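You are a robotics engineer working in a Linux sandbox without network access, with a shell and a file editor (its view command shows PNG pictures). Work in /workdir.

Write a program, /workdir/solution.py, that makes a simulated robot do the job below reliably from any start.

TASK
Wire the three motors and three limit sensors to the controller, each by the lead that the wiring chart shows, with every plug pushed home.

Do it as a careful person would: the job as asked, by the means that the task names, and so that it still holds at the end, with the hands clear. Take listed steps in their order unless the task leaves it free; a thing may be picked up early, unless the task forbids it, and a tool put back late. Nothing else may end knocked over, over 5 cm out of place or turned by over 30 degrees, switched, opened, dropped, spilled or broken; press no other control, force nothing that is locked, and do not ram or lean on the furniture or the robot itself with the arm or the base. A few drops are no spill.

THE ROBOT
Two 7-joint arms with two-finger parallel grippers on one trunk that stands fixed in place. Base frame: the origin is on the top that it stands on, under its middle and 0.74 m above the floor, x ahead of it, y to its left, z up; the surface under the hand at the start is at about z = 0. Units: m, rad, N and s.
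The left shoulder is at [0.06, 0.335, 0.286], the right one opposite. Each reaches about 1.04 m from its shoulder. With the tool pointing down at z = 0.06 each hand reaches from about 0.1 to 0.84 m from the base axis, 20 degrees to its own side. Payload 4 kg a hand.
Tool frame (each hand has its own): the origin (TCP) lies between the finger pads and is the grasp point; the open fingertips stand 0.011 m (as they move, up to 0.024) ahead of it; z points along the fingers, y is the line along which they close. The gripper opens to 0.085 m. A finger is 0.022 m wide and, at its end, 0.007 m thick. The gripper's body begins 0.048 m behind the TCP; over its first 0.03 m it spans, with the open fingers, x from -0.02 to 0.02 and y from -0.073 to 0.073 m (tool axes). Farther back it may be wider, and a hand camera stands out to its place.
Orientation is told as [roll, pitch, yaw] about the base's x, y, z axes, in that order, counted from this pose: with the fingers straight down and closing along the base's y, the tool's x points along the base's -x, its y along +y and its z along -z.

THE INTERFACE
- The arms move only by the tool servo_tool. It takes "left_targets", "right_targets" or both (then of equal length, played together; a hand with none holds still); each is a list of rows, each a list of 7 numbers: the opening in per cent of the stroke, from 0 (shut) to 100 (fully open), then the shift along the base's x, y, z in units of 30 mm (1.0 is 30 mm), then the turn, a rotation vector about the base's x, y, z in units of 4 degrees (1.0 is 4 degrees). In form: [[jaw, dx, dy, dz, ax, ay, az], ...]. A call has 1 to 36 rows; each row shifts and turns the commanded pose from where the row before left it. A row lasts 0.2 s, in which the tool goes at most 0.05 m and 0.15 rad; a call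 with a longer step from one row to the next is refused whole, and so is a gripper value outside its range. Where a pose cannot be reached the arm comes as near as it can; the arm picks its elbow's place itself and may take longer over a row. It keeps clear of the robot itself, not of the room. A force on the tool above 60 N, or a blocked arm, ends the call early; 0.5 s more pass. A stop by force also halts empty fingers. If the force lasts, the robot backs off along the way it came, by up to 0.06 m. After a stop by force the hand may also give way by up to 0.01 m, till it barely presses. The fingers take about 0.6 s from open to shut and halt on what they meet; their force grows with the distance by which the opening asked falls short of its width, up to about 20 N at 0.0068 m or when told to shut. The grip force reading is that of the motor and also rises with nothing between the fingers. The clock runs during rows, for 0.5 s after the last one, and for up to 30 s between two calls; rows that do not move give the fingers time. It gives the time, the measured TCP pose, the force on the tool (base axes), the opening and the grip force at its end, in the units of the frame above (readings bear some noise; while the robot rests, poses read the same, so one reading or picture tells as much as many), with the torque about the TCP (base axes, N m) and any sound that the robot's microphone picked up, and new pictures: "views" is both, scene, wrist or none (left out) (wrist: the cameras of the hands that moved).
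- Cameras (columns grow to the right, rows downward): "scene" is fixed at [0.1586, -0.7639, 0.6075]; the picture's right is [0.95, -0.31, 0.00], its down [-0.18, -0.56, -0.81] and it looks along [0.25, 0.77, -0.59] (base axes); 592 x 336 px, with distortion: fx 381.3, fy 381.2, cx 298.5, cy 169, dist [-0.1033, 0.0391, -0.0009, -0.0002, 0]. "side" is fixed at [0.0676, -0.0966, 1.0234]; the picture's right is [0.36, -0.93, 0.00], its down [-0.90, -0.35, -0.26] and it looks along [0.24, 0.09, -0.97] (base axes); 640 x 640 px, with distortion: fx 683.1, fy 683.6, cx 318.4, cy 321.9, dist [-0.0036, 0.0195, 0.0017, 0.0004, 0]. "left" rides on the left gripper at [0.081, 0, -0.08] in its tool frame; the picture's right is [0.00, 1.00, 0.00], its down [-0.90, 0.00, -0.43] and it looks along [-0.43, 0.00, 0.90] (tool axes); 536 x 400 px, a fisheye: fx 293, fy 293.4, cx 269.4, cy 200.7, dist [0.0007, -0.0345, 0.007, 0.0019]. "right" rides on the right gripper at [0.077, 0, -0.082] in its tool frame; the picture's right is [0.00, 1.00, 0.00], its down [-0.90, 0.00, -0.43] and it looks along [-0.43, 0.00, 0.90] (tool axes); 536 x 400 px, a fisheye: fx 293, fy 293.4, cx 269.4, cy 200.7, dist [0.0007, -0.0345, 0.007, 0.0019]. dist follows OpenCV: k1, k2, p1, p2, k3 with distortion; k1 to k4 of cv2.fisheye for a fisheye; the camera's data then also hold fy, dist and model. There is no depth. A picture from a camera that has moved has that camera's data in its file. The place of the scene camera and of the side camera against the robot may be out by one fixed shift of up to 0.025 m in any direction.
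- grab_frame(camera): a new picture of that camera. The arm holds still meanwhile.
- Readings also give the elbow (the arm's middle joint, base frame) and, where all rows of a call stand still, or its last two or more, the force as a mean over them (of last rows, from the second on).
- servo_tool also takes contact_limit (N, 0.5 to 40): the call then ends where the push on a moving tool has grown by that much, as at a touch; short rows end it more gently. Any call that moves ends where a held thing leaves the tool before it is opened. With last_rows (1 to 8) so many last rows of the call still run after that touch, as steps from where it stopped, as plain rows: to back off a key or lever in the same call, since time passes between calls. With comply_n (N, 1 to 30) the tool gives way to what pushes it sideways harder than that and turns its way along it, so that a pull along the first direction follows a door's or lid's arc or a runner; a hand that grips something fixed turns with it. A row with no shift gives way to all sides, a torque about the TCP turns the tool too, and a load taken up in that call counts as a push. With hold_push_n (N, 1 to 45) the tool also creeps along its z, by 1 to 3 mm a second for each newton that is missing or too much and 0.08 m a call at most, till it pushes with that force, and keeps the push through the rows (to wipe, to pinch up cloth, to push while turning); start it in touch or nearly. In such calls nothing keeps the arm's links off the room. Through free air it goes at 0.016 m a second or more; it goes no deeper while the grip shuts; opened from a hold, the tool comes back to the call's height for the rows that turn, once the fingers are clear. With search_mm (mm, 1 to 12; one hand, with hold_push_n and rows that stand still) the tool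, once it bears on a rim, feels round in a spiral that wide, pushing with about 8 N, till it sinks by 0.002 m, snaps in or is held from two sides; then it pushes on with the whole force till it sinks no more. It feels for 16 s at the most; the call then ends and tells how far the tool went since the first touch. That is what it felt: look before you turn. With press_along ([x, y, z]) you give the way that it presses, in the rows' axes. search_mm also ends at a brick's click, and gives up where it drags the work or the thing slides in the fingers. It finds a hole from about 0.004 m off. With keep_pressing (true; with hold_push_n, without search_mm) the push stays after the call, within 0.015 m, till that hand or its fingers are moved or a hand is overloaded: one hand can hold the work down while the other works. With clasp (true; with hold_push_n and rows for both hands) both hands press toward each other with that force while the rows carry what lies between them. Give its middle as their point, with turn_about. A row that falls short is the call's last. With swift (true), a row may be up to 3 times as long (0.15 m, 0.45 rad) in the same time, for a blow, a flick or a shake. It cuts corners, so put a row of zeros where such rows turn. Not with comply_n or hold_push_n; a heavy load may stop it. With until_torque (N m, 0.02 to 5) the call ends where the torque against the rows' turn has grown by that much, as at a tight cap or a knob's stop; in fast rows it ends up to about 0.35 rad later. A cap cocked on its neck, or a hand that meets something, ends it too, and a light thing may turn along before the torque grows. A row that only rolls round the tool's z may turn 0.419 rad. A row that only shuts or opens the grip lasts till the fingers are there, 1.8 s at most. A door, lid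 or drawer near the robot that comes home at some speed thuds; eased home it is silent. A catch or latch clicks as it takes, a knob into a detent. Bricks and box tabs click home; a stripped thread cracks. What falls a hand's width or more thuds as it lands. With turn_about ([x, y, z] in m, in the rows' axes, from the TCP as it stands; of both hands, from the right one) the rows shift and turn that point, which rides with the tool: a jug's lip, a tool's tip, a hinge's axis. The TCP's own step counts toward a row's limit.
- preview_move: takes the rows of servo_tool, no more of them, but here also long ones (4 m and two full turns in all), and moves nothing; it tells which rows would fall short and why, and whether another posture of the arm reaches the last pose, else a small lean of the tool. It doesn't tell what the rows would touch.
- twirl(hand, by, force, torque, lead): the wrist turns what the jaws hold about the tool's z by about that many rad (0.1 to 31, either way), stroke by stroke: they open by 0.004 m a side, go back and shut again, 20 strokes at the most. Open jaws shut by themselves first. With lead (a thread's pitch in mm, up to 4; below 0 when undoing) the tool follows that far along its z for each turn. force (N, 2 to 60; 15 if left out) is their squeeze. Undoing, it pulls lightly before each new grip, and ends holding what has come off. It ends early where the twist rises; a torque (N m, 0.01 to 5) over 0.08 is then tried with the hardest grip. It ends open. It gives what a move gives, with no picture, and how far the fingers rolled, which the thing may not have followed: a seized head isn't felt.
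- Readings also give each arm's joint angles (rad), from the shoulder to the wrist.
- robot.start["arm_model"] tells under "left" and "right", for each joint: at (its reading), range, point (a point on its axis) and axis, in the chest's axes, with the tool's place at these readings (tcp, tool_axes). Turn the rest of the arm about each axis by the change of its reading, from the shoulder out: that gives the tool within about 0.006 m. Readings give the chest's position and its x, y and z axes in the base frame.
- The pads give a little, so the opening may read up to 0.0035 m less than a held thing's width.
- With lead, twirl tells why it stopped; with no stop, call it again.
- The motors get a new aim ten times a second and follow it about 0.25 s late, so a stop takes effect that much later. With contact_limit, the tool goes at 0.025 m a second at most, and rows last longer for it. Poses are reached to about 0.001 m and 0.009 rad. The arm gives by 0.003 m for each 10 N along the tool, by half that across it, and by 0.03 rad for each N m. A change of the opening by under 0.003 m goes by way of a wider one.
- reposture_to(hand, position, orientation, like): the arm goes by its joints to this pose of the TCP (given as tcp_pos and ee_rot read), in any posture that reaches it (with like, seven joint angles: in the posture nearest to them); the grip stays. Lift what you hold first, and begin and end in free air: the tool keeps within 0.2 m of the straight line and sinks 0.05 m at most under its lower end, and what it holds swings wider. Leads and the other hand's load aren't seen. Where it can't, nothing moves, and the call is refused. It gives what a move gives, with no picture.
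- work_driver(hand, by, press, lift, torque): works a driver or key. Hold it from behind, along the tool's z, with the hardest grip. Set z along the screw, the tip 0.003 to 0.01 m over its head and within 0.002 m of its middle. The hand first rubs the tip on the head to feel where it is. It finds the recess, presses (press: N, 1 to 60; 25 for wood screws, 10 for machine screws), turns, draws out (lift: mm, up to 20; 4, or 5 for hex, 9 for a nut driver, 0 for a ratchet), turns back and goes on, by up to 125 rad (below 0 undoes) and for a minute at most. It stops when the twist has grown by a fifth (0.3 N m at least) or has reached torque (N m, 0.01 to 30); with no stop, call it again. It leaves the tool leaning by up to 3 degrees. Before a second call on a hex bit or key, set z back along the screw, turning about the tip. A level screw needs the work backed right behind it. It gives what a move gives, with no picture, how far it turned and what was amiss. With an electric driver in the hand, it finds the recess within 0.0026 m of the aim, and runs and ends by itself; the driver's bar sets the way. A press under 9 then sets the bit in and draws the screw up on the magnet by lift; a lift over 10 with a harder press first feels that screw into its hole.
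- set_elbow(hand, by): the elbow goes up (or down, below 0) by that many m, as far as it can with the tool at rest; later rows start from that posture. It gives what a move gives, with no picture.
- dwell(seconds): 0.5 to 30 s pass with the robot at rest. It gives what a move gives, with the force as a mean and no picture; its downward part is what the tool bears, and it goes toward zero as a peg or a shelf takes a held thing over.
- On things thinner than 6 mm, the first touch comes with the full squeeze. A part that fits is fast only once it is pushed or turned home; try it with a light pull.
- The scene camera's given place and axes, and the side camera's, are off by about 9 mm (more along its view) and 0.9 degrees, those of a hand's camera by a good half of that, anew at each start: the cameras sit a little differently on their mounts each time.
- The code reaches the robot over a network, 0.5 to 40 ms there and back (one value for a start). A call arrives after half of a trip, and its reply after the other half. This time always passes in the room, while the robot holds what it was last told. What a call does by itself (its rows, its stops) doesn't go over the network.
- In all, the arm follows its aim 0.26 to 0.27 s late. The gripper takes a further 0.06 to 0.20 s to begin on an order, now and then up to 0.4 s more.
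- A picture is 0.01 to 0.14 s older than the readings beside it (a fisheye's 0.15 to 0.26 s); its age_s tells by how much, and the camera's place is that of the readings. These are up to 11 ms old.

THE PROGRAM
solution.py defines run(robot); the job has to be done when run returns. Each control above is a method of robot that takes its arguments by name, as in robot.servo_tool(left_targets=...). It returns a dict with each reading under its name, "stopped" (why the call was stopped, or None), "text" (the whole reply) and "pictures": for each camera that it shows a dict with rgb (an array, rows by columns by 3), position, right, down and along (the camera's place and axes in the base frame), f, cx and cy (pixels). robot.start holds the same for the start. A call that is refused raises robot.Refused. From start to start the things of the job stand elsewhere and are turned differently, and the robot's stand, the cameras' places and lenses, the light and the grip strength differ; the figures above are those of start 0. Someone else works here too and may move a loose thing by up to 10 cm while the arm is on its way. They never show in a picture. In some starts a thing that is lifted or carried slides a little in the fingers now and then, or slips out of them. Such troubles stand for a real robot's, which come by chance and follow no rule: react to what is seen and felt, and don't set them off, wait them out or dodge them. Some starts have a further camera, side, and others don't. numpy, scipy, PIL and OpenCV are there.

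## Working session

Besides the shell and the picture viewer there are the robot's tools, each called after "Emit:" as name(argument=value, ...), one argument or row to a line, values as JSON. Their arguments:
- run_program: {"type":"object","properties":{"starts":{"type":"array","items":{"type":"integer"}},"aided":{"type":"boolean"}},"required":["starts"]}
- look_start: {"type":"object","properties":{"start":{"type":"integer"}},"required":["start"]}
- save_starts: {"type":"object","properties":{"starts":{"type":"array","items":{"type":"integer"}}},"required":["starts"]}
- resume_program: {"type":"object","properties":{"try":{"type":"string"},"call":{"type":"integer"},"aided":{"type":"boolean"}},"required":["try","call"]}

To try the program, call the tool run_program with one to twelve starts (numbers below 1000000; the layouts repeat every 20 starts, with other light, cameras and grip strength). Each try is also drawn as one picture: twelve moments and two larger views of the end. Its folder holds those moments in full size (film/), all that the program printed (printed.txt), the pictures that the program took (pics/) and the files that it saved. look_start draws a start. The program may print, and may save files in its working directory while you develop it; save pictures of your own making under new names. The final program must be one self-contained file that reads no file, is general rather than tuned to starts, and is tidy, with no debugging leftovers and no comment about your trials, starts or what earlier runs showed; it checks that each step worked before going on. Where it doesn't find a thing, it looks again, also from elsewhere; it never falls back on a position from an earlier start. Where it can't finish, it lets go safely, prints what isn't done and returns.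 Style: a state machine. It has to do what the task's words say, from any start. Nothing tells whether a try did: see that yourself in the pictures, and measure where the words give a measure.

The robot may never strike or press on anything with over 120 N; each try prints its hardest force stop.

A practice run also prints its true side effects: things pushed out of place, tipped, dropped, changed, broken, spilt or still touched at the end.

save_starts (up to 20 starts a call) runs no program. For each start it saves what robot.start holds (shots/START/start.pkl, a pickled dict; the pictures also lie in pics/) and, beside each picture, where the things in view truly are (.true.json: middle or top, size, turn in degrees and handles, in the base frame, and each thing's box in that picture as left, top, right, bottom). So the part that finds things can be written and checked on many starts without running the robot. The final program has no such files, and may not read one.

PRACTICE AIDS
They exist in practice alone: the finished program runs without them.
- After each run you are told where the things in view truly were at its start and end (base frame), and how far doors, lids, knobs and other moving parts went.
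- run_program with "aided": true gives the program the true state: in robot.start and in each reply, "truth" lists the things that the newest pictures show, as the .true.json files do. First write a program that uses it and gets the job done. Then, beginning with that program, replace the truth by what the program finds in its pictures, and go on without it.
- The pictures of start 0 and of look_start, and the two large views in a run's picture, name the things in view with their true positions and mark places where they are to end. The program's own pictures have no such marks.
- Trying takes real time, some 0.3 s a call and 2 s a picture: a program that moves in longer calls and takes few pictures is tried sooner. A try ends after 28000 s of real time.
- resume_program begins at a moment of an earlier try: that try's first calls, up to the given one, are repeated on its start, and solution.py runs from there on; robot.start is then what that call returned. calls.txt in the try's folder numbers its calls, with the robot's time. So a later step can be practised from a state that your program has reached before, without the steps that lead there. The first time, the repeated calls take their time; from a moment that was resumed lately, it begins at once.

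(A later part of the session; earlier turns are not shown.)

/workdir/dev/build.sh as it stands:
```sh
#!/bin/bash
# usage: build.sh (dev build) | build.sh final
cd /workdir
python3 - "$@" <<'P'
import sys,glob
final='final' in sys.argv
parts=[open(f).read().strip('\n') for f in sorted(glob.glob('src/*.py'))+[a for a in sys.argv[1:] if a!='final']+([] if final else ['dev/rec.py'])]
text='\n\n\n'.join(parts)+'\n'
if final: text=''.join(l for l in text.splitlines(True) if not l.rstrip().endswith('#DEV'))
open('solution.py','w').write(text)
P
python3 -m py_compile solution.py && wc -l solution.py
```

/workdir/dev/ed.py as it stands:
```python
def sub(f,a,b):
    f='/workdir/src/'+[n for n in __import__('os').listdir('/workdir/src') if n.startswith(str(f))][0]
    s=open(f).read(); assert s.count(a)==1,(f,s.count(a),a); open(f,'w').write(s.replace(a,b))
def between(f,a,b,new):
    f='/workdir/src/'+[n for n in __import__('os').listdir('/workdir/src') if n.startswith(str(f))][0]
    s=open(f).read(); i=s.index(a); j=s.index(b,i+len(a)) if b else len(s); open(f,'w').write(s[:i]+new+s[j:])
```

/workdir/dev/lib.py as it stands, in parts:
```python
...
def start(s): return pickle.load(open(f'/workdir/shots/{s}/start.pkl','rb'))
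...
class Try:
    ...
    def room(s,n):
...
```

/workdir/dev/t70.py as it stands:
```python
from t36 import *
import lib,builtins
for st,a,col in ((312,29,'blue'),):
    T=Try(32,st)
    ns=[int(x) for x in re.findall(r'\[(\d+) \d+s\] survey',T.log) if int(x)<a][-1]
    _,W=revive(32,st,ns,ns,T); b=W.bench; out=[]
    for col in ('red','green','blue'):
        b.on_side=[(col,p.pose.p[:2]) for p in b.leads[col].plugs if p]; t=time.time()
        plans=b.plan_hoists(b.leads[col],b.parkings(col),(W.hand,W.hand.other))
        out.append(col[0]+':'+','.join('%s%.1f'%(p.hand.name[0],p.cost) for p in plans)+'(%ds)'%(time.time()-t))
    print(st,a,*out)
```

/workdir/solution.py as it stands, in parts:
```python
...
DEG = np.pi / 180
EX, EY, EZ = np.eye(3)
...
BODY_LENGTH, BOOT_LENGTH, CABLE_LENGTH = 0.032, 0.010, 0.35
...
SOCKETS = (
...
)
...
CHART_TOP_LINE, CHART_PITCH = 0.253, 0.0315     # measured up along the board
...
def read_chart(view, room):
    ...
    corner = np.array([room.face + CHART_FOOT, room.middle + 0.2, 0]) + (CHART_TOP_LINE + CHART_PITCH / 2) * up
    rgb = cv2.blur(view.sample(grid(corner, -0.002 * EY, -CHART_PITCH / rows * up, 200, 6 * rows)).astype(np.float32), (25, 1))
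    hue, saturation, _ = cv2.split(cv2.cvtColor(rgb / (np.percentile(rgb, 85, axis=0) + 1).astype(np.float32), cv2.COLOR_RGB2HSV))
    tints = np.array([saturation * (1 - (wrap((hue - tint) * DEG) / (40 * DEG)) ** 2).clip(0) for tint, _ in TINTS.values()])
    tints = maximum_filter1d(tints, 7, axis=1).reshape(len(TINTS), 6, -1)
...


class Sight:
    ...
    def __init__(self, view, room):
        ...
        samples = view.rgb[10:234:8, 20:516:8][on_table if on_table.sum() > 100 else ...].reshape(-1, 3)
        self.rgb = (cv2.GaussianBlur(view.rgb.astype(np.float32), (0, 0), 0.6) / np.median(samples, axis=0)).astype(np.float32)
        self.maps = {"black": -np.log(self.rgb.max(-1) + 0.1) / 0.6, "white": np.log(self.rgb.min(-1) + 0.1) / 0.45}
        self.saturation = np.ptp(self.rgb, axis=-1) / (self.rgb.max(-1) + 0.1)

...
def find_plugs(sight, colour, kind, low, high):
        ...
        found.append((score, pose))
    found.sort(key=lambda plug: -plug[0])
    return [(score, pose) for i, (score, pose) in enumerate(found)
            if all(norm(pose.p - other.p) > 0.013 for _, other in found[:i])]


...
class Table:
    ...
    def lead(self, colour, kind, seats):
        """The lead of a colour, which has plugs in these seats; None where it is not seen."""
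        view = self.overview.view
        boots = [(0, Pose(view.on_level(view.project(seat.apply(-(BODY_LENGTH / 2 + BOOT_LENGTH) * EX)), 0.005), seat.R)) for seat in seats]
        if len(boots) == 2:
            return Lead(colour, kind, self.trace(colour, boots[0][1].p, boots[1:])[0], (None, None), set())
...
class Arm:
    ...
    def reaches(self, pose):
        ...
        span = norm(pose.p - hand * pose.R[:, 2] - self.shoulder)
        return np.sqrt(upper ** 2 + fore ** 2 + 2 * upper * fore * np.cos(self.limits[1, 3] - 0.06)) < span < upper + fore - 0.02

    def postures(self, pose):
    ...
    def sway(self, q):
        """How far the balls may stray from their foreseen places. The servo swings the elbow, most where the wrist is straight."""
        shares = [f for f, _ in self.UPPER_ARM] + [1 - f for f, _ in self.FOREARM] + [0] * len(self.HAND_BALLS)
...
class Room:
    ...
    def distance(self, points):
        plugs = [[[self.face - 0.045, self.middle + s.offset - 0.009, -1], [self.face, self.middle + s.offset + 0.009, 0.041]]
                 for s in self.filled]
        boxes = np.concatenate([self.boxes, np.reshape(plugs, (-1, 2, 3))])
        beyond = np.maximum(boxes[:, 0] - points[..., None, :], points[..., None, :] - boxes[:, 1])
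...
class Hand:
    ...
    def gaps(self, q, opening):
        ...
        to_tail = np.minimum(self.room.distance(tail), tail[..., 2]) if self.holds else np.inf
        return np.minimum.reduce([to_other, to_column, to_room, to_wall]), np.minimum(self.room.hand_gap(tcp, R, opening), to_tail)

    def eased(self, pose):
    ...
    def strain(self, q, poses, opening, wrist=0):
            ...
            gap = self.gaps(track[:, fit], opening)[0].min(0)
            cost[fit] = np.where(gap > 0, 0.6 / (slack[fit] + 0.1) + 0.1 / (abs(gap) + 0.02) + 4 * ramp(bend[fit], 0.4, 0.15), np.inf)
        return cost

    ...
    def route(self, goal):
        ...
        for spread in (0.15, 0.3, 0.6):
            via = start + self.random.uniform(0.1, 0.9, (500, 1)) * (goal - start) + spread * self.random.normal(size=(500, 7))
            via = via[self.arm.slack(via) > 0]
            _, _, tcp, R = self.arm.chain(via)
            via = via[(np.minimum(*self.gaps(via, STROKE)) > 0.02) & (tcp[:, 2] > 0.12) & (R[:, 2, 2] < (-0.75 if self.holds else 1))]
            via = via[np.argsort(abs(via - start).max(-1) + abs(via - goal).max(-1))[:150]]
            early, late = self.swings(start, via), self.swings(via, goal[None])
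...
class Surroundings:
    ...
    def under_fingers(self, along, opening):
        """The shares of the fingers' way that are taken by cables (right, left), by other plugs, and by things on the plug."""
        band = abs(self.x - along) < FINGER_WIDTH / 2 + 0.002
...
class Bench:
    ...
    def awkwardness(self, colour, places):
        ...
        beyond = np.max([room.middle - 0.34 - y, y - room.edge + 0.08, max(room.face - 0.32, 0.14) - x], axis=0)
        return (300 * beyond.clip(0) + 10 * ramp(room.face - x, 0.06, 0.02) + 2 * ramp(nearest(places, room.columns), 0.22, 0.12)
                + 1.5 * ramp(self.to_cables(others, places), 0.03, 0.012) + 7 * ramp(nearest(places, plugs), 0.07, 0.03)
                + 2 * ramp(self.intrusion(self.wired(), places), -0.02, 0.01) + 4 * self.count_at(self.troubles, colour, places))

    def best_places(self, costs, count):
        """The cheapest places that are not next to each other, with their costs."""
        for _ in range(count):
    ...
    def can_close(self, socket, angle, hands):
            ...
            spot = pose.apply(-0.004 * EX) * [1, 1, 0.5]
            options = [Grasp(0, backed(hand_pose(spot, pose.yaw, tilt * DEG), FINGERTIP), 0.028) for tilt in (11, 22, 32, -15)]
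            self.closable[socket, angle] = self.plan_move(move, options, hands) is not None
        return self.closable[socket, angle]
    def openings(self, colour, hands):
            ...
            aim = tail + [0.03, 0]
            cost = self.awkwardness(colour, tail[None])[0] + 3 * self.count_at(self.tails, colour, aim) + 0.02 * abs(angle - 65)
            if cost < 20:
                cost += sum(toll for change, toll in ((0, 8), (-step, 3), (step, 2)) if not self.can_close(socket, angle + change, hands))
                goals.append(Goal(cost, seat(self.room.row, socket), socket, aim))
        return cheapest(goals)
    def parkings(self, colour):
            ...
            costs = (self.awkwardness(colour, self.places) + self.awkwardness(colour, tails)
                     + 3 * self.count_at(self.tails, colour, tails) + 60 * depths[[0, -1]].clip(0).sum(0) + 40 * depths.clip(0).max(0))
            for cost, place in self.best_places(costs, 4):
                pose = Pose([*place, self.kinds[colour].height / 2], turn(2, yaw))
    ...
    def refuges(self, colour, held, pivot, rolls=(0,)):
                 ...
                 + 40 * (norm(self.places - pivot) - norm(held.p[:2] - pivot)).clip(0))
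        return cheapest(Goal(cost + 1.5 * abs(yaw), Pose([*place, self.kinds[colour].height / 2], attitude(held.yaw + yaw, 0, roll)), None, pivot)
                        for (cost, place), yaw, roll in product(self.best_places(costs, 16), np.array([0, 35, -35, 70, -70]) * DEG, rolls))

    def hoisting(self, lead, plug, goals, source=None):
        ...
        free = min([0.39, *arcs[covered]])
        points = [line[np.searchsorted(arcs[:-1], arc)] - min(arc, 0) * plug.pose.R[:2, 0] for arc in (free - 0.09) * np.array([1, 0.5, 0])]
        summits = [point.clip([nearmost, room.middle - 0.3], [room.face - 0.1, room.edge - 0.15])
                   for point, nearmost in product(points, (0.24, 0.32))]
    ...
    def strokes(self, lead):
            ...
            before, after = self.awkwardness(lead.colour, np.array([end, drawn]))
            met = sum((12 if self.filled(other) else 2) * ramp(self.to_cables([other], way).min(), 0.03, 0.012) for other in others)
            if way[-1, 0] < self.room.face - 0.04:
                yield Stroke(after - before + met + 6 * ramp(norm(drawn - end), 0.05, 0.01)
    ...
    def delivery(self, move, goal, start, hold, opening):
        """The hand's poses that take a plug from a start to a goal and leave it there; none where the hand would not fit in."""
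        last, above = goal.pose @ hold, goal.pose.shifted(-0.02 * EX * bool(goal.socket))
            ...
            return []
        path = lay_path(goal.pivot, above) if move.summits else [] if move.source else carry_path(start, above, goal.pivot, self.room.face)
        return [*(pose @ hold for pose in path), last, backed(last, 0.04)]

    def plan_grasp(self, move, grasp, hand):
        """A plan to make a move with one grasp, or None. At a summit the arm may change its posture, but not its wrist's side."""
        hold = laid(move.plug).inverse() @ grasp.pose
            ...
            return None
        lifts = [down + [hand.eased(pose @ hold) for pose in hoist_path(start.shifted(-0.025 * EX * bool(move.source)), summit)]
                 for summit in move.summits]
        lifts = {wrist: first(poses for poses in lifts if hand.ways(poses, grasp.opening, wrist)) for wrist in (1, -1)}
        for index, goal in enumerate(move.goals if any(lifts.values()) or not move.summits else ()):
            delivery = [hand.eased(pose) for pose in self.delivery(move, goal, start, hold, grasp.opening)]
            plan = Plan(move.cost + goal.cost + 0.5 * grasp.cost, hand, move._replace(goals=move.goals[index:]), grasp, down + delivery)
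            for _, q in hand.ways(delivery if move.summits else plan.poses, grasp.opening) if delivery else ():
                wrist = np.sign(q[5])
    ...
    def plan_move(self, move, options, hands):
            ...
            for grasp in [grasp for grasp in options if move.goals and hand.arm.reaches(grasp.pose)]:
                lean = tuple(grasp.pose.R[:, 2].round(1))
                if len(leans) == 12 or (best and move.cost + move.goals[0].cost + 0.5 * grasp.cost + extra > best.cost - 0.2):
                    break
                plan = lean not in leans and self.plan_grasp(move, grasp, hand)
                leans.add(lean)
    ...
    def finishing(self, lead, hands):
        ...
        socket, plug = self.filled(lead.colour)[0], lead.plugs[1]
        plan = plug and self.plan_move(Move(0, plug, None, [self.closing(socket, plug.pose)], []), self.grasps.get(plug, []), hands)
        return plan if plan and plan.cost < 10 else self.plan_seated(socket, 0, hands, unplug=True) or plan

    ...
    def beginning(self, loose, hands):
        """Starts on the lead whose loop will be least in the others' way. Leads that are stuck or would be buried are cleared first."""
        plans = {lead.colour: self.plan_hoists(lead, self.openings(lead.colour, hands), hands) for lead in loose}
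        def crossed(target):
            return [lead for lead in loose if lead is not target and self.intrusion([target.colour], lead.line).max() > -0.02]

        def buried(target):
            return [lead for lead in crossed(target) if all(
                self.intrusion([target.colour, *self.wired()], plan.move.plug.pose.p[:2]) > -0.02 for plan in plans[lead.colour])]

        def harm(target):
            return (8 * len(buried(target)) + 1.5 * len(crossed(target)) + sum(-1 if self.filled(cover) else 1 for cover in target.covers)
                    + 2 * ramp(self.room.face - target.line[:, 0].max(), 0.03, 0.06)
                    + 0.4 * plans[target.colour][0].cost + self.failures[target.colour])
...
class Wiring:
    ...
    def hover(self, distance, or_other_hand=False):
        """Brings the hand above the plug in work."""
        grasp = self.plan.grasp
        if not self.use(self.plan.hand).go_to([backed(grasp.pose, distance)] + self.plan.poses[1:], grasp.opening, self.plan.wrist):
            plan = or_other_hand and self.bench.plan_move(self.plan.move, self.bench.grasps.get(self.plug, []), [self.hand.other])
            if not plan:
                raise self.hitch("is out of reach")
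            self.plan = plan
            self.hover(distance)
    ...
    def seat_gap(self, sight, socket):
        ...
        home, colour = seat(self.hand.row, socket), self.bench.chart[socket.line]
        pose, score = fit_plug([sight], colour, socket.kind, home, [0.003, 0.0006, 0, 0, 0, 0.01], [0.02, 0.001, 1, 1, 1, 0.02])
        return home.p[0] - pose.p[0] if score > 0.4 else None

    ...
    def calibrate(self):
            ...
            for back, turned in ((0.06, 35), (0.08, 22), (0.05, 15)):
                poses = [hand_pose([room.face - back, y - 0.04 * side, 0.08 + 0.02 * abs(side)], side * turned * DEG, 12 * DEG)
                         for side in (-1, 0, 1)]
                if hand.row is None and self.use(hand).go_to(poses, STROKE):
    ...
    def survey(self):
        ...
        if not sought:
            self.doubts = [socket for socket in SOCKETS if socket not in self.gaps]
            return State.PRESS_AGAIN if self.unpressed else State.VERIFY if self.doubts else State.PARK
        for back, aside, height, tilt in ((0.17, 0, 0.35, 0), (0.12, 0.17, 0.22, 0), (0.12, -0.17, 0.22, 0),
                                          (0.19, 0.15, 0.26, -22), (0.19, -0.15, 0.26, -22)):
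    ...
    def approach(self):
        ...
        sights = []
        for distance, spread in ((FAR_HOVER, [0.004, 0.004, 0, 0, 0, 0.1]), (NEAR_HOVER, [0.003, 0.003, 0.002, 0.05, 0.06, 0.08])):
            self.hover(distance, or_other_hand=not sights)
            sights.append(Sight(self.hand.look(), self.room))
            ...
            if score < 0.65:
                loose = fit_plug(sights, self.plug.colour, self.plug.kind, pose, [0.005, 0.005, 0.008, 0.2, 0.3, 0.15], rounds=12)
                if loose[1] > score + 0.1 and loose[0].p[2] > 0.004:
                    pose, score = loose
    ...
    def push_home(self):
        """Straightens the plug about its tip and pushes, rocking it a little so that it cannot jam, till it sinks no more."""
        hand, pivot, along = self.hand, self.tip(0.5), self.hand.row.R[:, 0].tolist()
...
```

```bash
cd /workdir; cp solution.py /tmp/before.py; cd dev; python3 - <<'P'
from ed import *
sub('30','''    rgb = cv2.blur(view.sample(grid(corner, -0.002 * EY, -CHART_PITCH / rows * up, 200, 6 * rows)).astype(np.float32), (25, 1))
    hue, saturation, _ = cv2.split(cv2.cvtColor(rgb / (np.percentile(rgb, 85, axis=0) + 1).astype(np.float32), cv2.COLOR_RGB2HSV))
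''','''    board = grid(corner, -0.002 * EY, -CHART_PITCH / rows * up, 200, 6 * rows)
    rgb = cv2.blur(view.sample(board).astype(np.float32), (25, 1))
    paper = (np.percentile(rgb, 85, axis=0) + 1).astype(np.float32)
    hue, saturation, _ = cv2.split(cv2.cvtColor(rgb / paper, cv2.COLOR_RGB2HSV))
''')
sub('30','''        self.rgb = (cv2.GaussianBlur(view.rgb.astype(np.float32), (0, 0), 0.6) / np.median(samples, axis=0)).astype(np.float32)
''','''        smooth = cv2.GaussianBlur(view.rgb.astype(np.float32), (0, 0), 0.6)
        self.rgb = (smooth / np.median(samples, axis=0)).astype(np.float32)
''')
sub('40','''        view = self.overview.view
        boots = [(0, Pose(view.on_level(view.project(seat.apply(-(BODY_LENGTH / 2 + BOOT_LENGTH) * EX)), 0.005), seat.R)) for seat in seats]
''','''        view, boot = self.overview.view, -(BODY_LENGTH / 2 + BOOT_LENGTH) * EX
        boots = [(0, Pose(view.on_level(view.project(seat.apply(boot)), 0.005), seat.R)) for seat in seats]
''')
sub('40','''key=lambda plug: -plug[0])
                if score > 0.2 and all(''','''key=lambda plug: -plug[0]) if score > 0.2
                and all(''')
sub('50','''        return np.sqrt(upper ** 2 + fore ** 2 + 2 * upper * fore * np.cos(self.limits[1, 3] - 0.06)) < span < upper + fore - 0.02
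''','''        folded = np.sqrt(upper ** 2 + fore ** 2 + 2 * upper * fore * np.cos(self.limits[1, 3] - 0.06))
        return folded < span < upper + fore - 0.02
''')
sub('50','''"""How far the balls may stray from their foreseen places. The servo swings the elbow, most where the wrist is straight."""''','''"""How far the balls may stray as the servo swings the elbow, which it does most where the wrist is straight."""''')
sub('50','''        plugs = [[[self.face - 0.045, self.middle + s.offset - 0.009, -1], [self.face, self.middle + s.offset + 0.009, 0.041]]
                 for s in self.filled]
''','''        plugs = [[[self.face - 0.045, self.middle + s.offset - 0.009, -1],
                  [self.face, self.middle + s.offset + 0.009, 0.041]] for s in self.filled]
''')
sub('60','''        return np.minimum.reduce([to_other, to_column, to_room, to_wall]), np.minimum(self''','''        return (np.minimum.reduce([to_other, to_column, to_room, to_wall]),
                np.minimum(self''')
sub('60','''np.minimum(self.room.hand_gap(tcp, R, opening), to_tail)
''','''np.minimum(self.room.hand_gap(tcp, R, opening), to_tail))
''')
sub('60','''            cost[fit] = np.where(gap > 0, 0.6 / (slack[fit] + 0.1) + 0.1 / (abs(gap) + 0.02) + 4 * ramp(bend[fit], 0.4, 0.15), np.inf)
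''','''            tightness = 0.6 / (slack[fit] + 0.1) + 0.1 / (abs(gap) + 0.02) + 4 * ramp(bend[fit], 0.4, 0.15)
            cost[fit] = np.where(gap > 0, tightness, np.inf)
''')
sub('60','''            via = start + self.random.uniform(0.1, 0.9, (500, 1)) * (goal - start) + spread * self.random.normal(size=(500, 7))
''','''            via = start + self.random.uniform(0.1, 0.9, (500, 1)) * (goal - start)
            via += spread * self.random.normal(size=(500, 7))
''')
sub('60','''            via = via[(np.minimum(*self.gaps(via, STROKE)) > 0.02) & (tcp[:, 2] > 0.12) & (R[:, 2, 2] < (-0.75 if self.holds else 1))]
''','''            steep = R[:, 2, 2] < (-0.75 if self.holds else 1)
            via = via[(np.minimum(*self.gaps(via, STROKE)) > 0.02) & (tcp[:, 2] > 0.12) & steep]
''')
sub('70','''"""The shares of the fingers' way that are taken by cables (right, left), by other plugs, and by things on the plug."""''','''"""The shares of the fingers' way taken by cables (right, left), by other plugs, and by things on the plug."""''')
sub('75','''        return (300 * beyond.clip(0) + 10 * ramp(room.face - x, 0.06, 0.02) + 2 * ramp(nearest(places, room.columns), 0.22, 0.12)
                + 1.5 * ramp(self.to_cables(others, places), 0.03, 0.012) + 7 * ramp(nearest(places, plugs), 0.07, 0.03)
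                + 2 * ramp(self.intrusion(self.wired(), places), -0.02, 0.01) + 4 * self.count_at(self.troubles, colour, places))
''','''        return (300 * beyond.clip(0) + 10 * ramp(room.face - x, 0.06, 0.02)
                + 2 * ramp(nearest(places, room.columns), 0.22, 0.12)
                + 1.5 * ramp(self.to_cables(others, places), 0.03, 0.012) + 7 * ramp(nearest(places, plugs), 0.07, 0.03)
                + 2 * ramp(self.intrusion(self.wired(), places), -0.02, 0.01)
                + 4 * self.count_at(self.troubles, colour, places))
''')
sub('75','''FINGERTIP), 0.028) for tilt in (11, 22, 32, -15)]''','''FINGERTIP), 0.028)
                       for tilt in (11, 22, 32, -15)]''')
sub('75','''            cost = self.awkwardness(colour, tail[None])[0] + 3 * self.count_at(self.tails, colour, aim) + 0.02 * abs(angle - 65)
''','''            cost = (self.awkwardness(colour, tail[None])[0] + 3 * self.count_at(self.tails, colour, aim)
                    + 0.02 * abs(angle - 65))
''')
sub('75','''(step, 2)) if not self.can_close''','''(step, 2))
                            if not self.can_close''')
sub('75','''                     + 3 * self.count_at(self.tails, colour, tails) + 60 *''','''                     + 3 * self.count_at(self.tails, colour, tails)
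                     + 60 *''')
sub('75','''        return cheapest(Goal(cost + 1.5 * abs(yaw), Pose([*place, self.kinds[colour].height / 2], attitude(held.yaw + yaw, 0, roll)), None, pivot)
                        for (cost, place), yaw, roll in product(self.best_places(costs, 16), np.array([0, 35, -35, 70, -70]) * DEG, rolls))
''','''        z, yaws = self.kinds[colour].height / 2, np.array([0, 35, -35, 70, -70]) * DEG
        return cheapest(Goal(cost + 1.5 * abs(yaw), Pose([*place, z], attitude(held.yaw + yaw, 0, roll)), None, pivot)
                        for (cost, place), yaw, roll in product(self.best_places(costs, 16), yaws, rolls))
''')
sub('75','''plug.pose.R[:2, 0] for arc in (free - 0.09)''','''plug.pose.R[:2, 0]
                  for arc in (free - 0.09)''')
sub('75','''.min(), 0.03, 0.012) for other in others)''','''.min(), 0.03, 0.012)
                      for other in others)''')
sub('75','''"""The hand's poses that take a plug from a start to a goal and leave it there; none where the hand would not fit in."""''','''"""The hand's poses that take a plug from a start to a goal and leave it; none where the hand would not fit in."""''')
sub('75','''        path = lay_path(goal.pivot, above) if move.summits else [] if move.source else carry_path(start, above, goal.pivot, self.room.face)
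''','''        path = (lay_path(goal.pivot, above) if move.summits
                else [] if move.source else carry_path(start, above, goal.pivot, self.room.face))
''')
sub('75','''"""A plan to make a move with one grasp, or None. At a summit the arm may change its posture, but not its wrist's side."""''','''"""A plan for a move with one grasp, or None. At a summit the arm may change its posture, but not its wrist's side."""''')
sub('75','''        lifts = [down + [hand.eased(pose @ hold) for pose in hoist_path(start.shifted(-0.025 * EX * bool(move.source)), summit)]
                 for summit in move.summits]
''','''        loose = start.shifted(-0.025 * EX * bool(move.source))
        lifts = [down + [hand.eased(pose @ hold) for pose in hoist_path(loose, summit)] for summit in move.summits]
''')
sub('75','''            plan = Plan(move.cost + goal.cost + 0.5 * grasp.cost, hand, move._replace(goals=move.goals[index:]), grasp, down + delivery)
''','''            cost = move.cost + goal.cost + 0.5 * grasp.cost
            plan = Plan(cost, hand, move._replace(goals=move.goals[index:]), grasp, down + delivery)
''')
sub('75','''                lean = tuple(grasp.pose.R[:, 2].round(1))
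                if len(leans) == 12 or (best and move.cost + move.goals[0].cost + 0.5 * grasp.cost + extra > best.cost - 0.2):
''','''                lean = tuple(grasp.pose.R[:, 2].round(1))
                least = move.cost + move.goals[0].cost + 0.5 * grasp.cost + extra
                if len(leans) == 12 or (best and least > best.cost - 0.2):
''')
sub('75','''        plan = plug and self.plan_move(Move(0, plug, None, [self.closing(socket, plug.pose)], []), self.grasps.get(plug, []), hands)
''','''        move = plug and Move(0, plug, None, [self.closing(socket, plug.pose)], [])
        plan = plug and self.plan_move(move, self.grasps.get(plug, []), hands)
''')
sub('75','''"""Starts on the lead whose loop will be least in the others' way. Leads that are stuck or would be buried are cleared first."""''','''"""Starts on the lead whose loop will be least in the way. Leads that are stuck or would be buried are cleared first."""''')
sub('75','''            return [lead for lead in loose if lead is not target and self.intrusion''','''            return [lead for lead in loose
                    if lead is not target and self.intrusion''')
sub('75','''            return [lead for lead in crossed(target) if all(
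                self.intrusion([target.colour, *self.wired()], plan.move.plug.pose.p[:2]) > -0.02 for plan in plans[lead.colour])]
''','''            loops = [target.colour, *self.wired()]
            return [lead for lead in crossed(target)
                    if all(self.intrusion(loops, plan.move.plug.pose.p[:2]) > -0.02 for plan in plans[lead.colour])]
''')
sub('75','''1.5 * len(crossed(target)) + sum(''','''1.5 * len(crossed(target))
                    + sum(''')
sub('80','''        grasp = self.plan.grasp
        if not self.use(self.plan.hand).go_to([backed(grasp.pose, distance)] + self.plan.poses[1:], grasp.opening, self.plan.wrist):
            plan = or_other_hand and self.bench.plan_move(self.plan.move, self.bench.grasps.get(self.plug, []), [self.hand.other])
''','''        grasp = self.plan.grasp
        poses = [backed(grasp.pose, distance)] + self.plan.poses[1:]
        if not self.use(self.plan.hand).go_to(poses, grasp.opening, self.plan.wrist):
            options = self.bench.grasps.get(self.plug, [])
            plan = or_other_hand and self.bench.plan_move(self.plan.move, options, [self.hand.other])
''')
sub('80','''home, [0.003, 0.0006, 0, 0, 0, 0.01], [0.02''','''home,
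                               [0.003, 0.0006, 0, 0, 0, 0.01], [0.02''')
sub('80','''                poses = [hand_pose([room.face - back, y - 0.04 * side, 0.08 + 0.02 * abs(side)], side * turned * DEG, 12 * DEG)
                         for side in (-1, 0, 1)]''','''                poses = [hand_pose([room.face - back, y - 0.04 * side, 0.08 + 0.02 * abs(side)],
                                   side * turned * DEG, 12 * DEG) for side in (-1, 0, 1)]''')
sub('80','''                self.doubts = [socket for socket in SOCKETS if socket not in self.gaps
                               and table.shows_plug(bench.chart[socket.line], seat(room.row, socket)) != (socket in room.filled)]
''','''                shown = {socket for socket in SOCKETS if table.shows_plug(bench.chart[socket.line], seat(room.row, socket))}
                self.doubts = [socket for socket in SOCKETS if socket not in self.gaps and socket in shown ^ room.filled]
''')
sub('80','''[0.004, 0.004, 0, 0, 0, 0.1]), (NEAR_HOVER''','''[0.004, 0.004, 0, 0, 0, 0.1]),
                                 (NEAR_HOVER''')
sub('80','''pose, [0.005, 0.005, 0.008, 0.2, 0.3, 0.15], rounds=12)''','''pose,
                                 [0.005, 0.005, 0.008, 0.2, 0.3, 0.15], rounds=12)''')
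sub('80','''"""Straightens the plug about its tip and pushes, rocking it a little so that it cannot jam, till it sinks no more."""''','''"""Straightens the plug about its tip and pushes till it sinks no more, rocking it a little so it cannot jam."""''')
P
cd ..; dev/build.sh final; awk 'length>128' solution.py | wc -l; cd dev; python3 t70.py
```

```text
1900 solution.py
0
312 29 r:r0.0,r1.6(5s) g:r0.6,r1.1(9s) b:l1.2,r4.1(19s)
```

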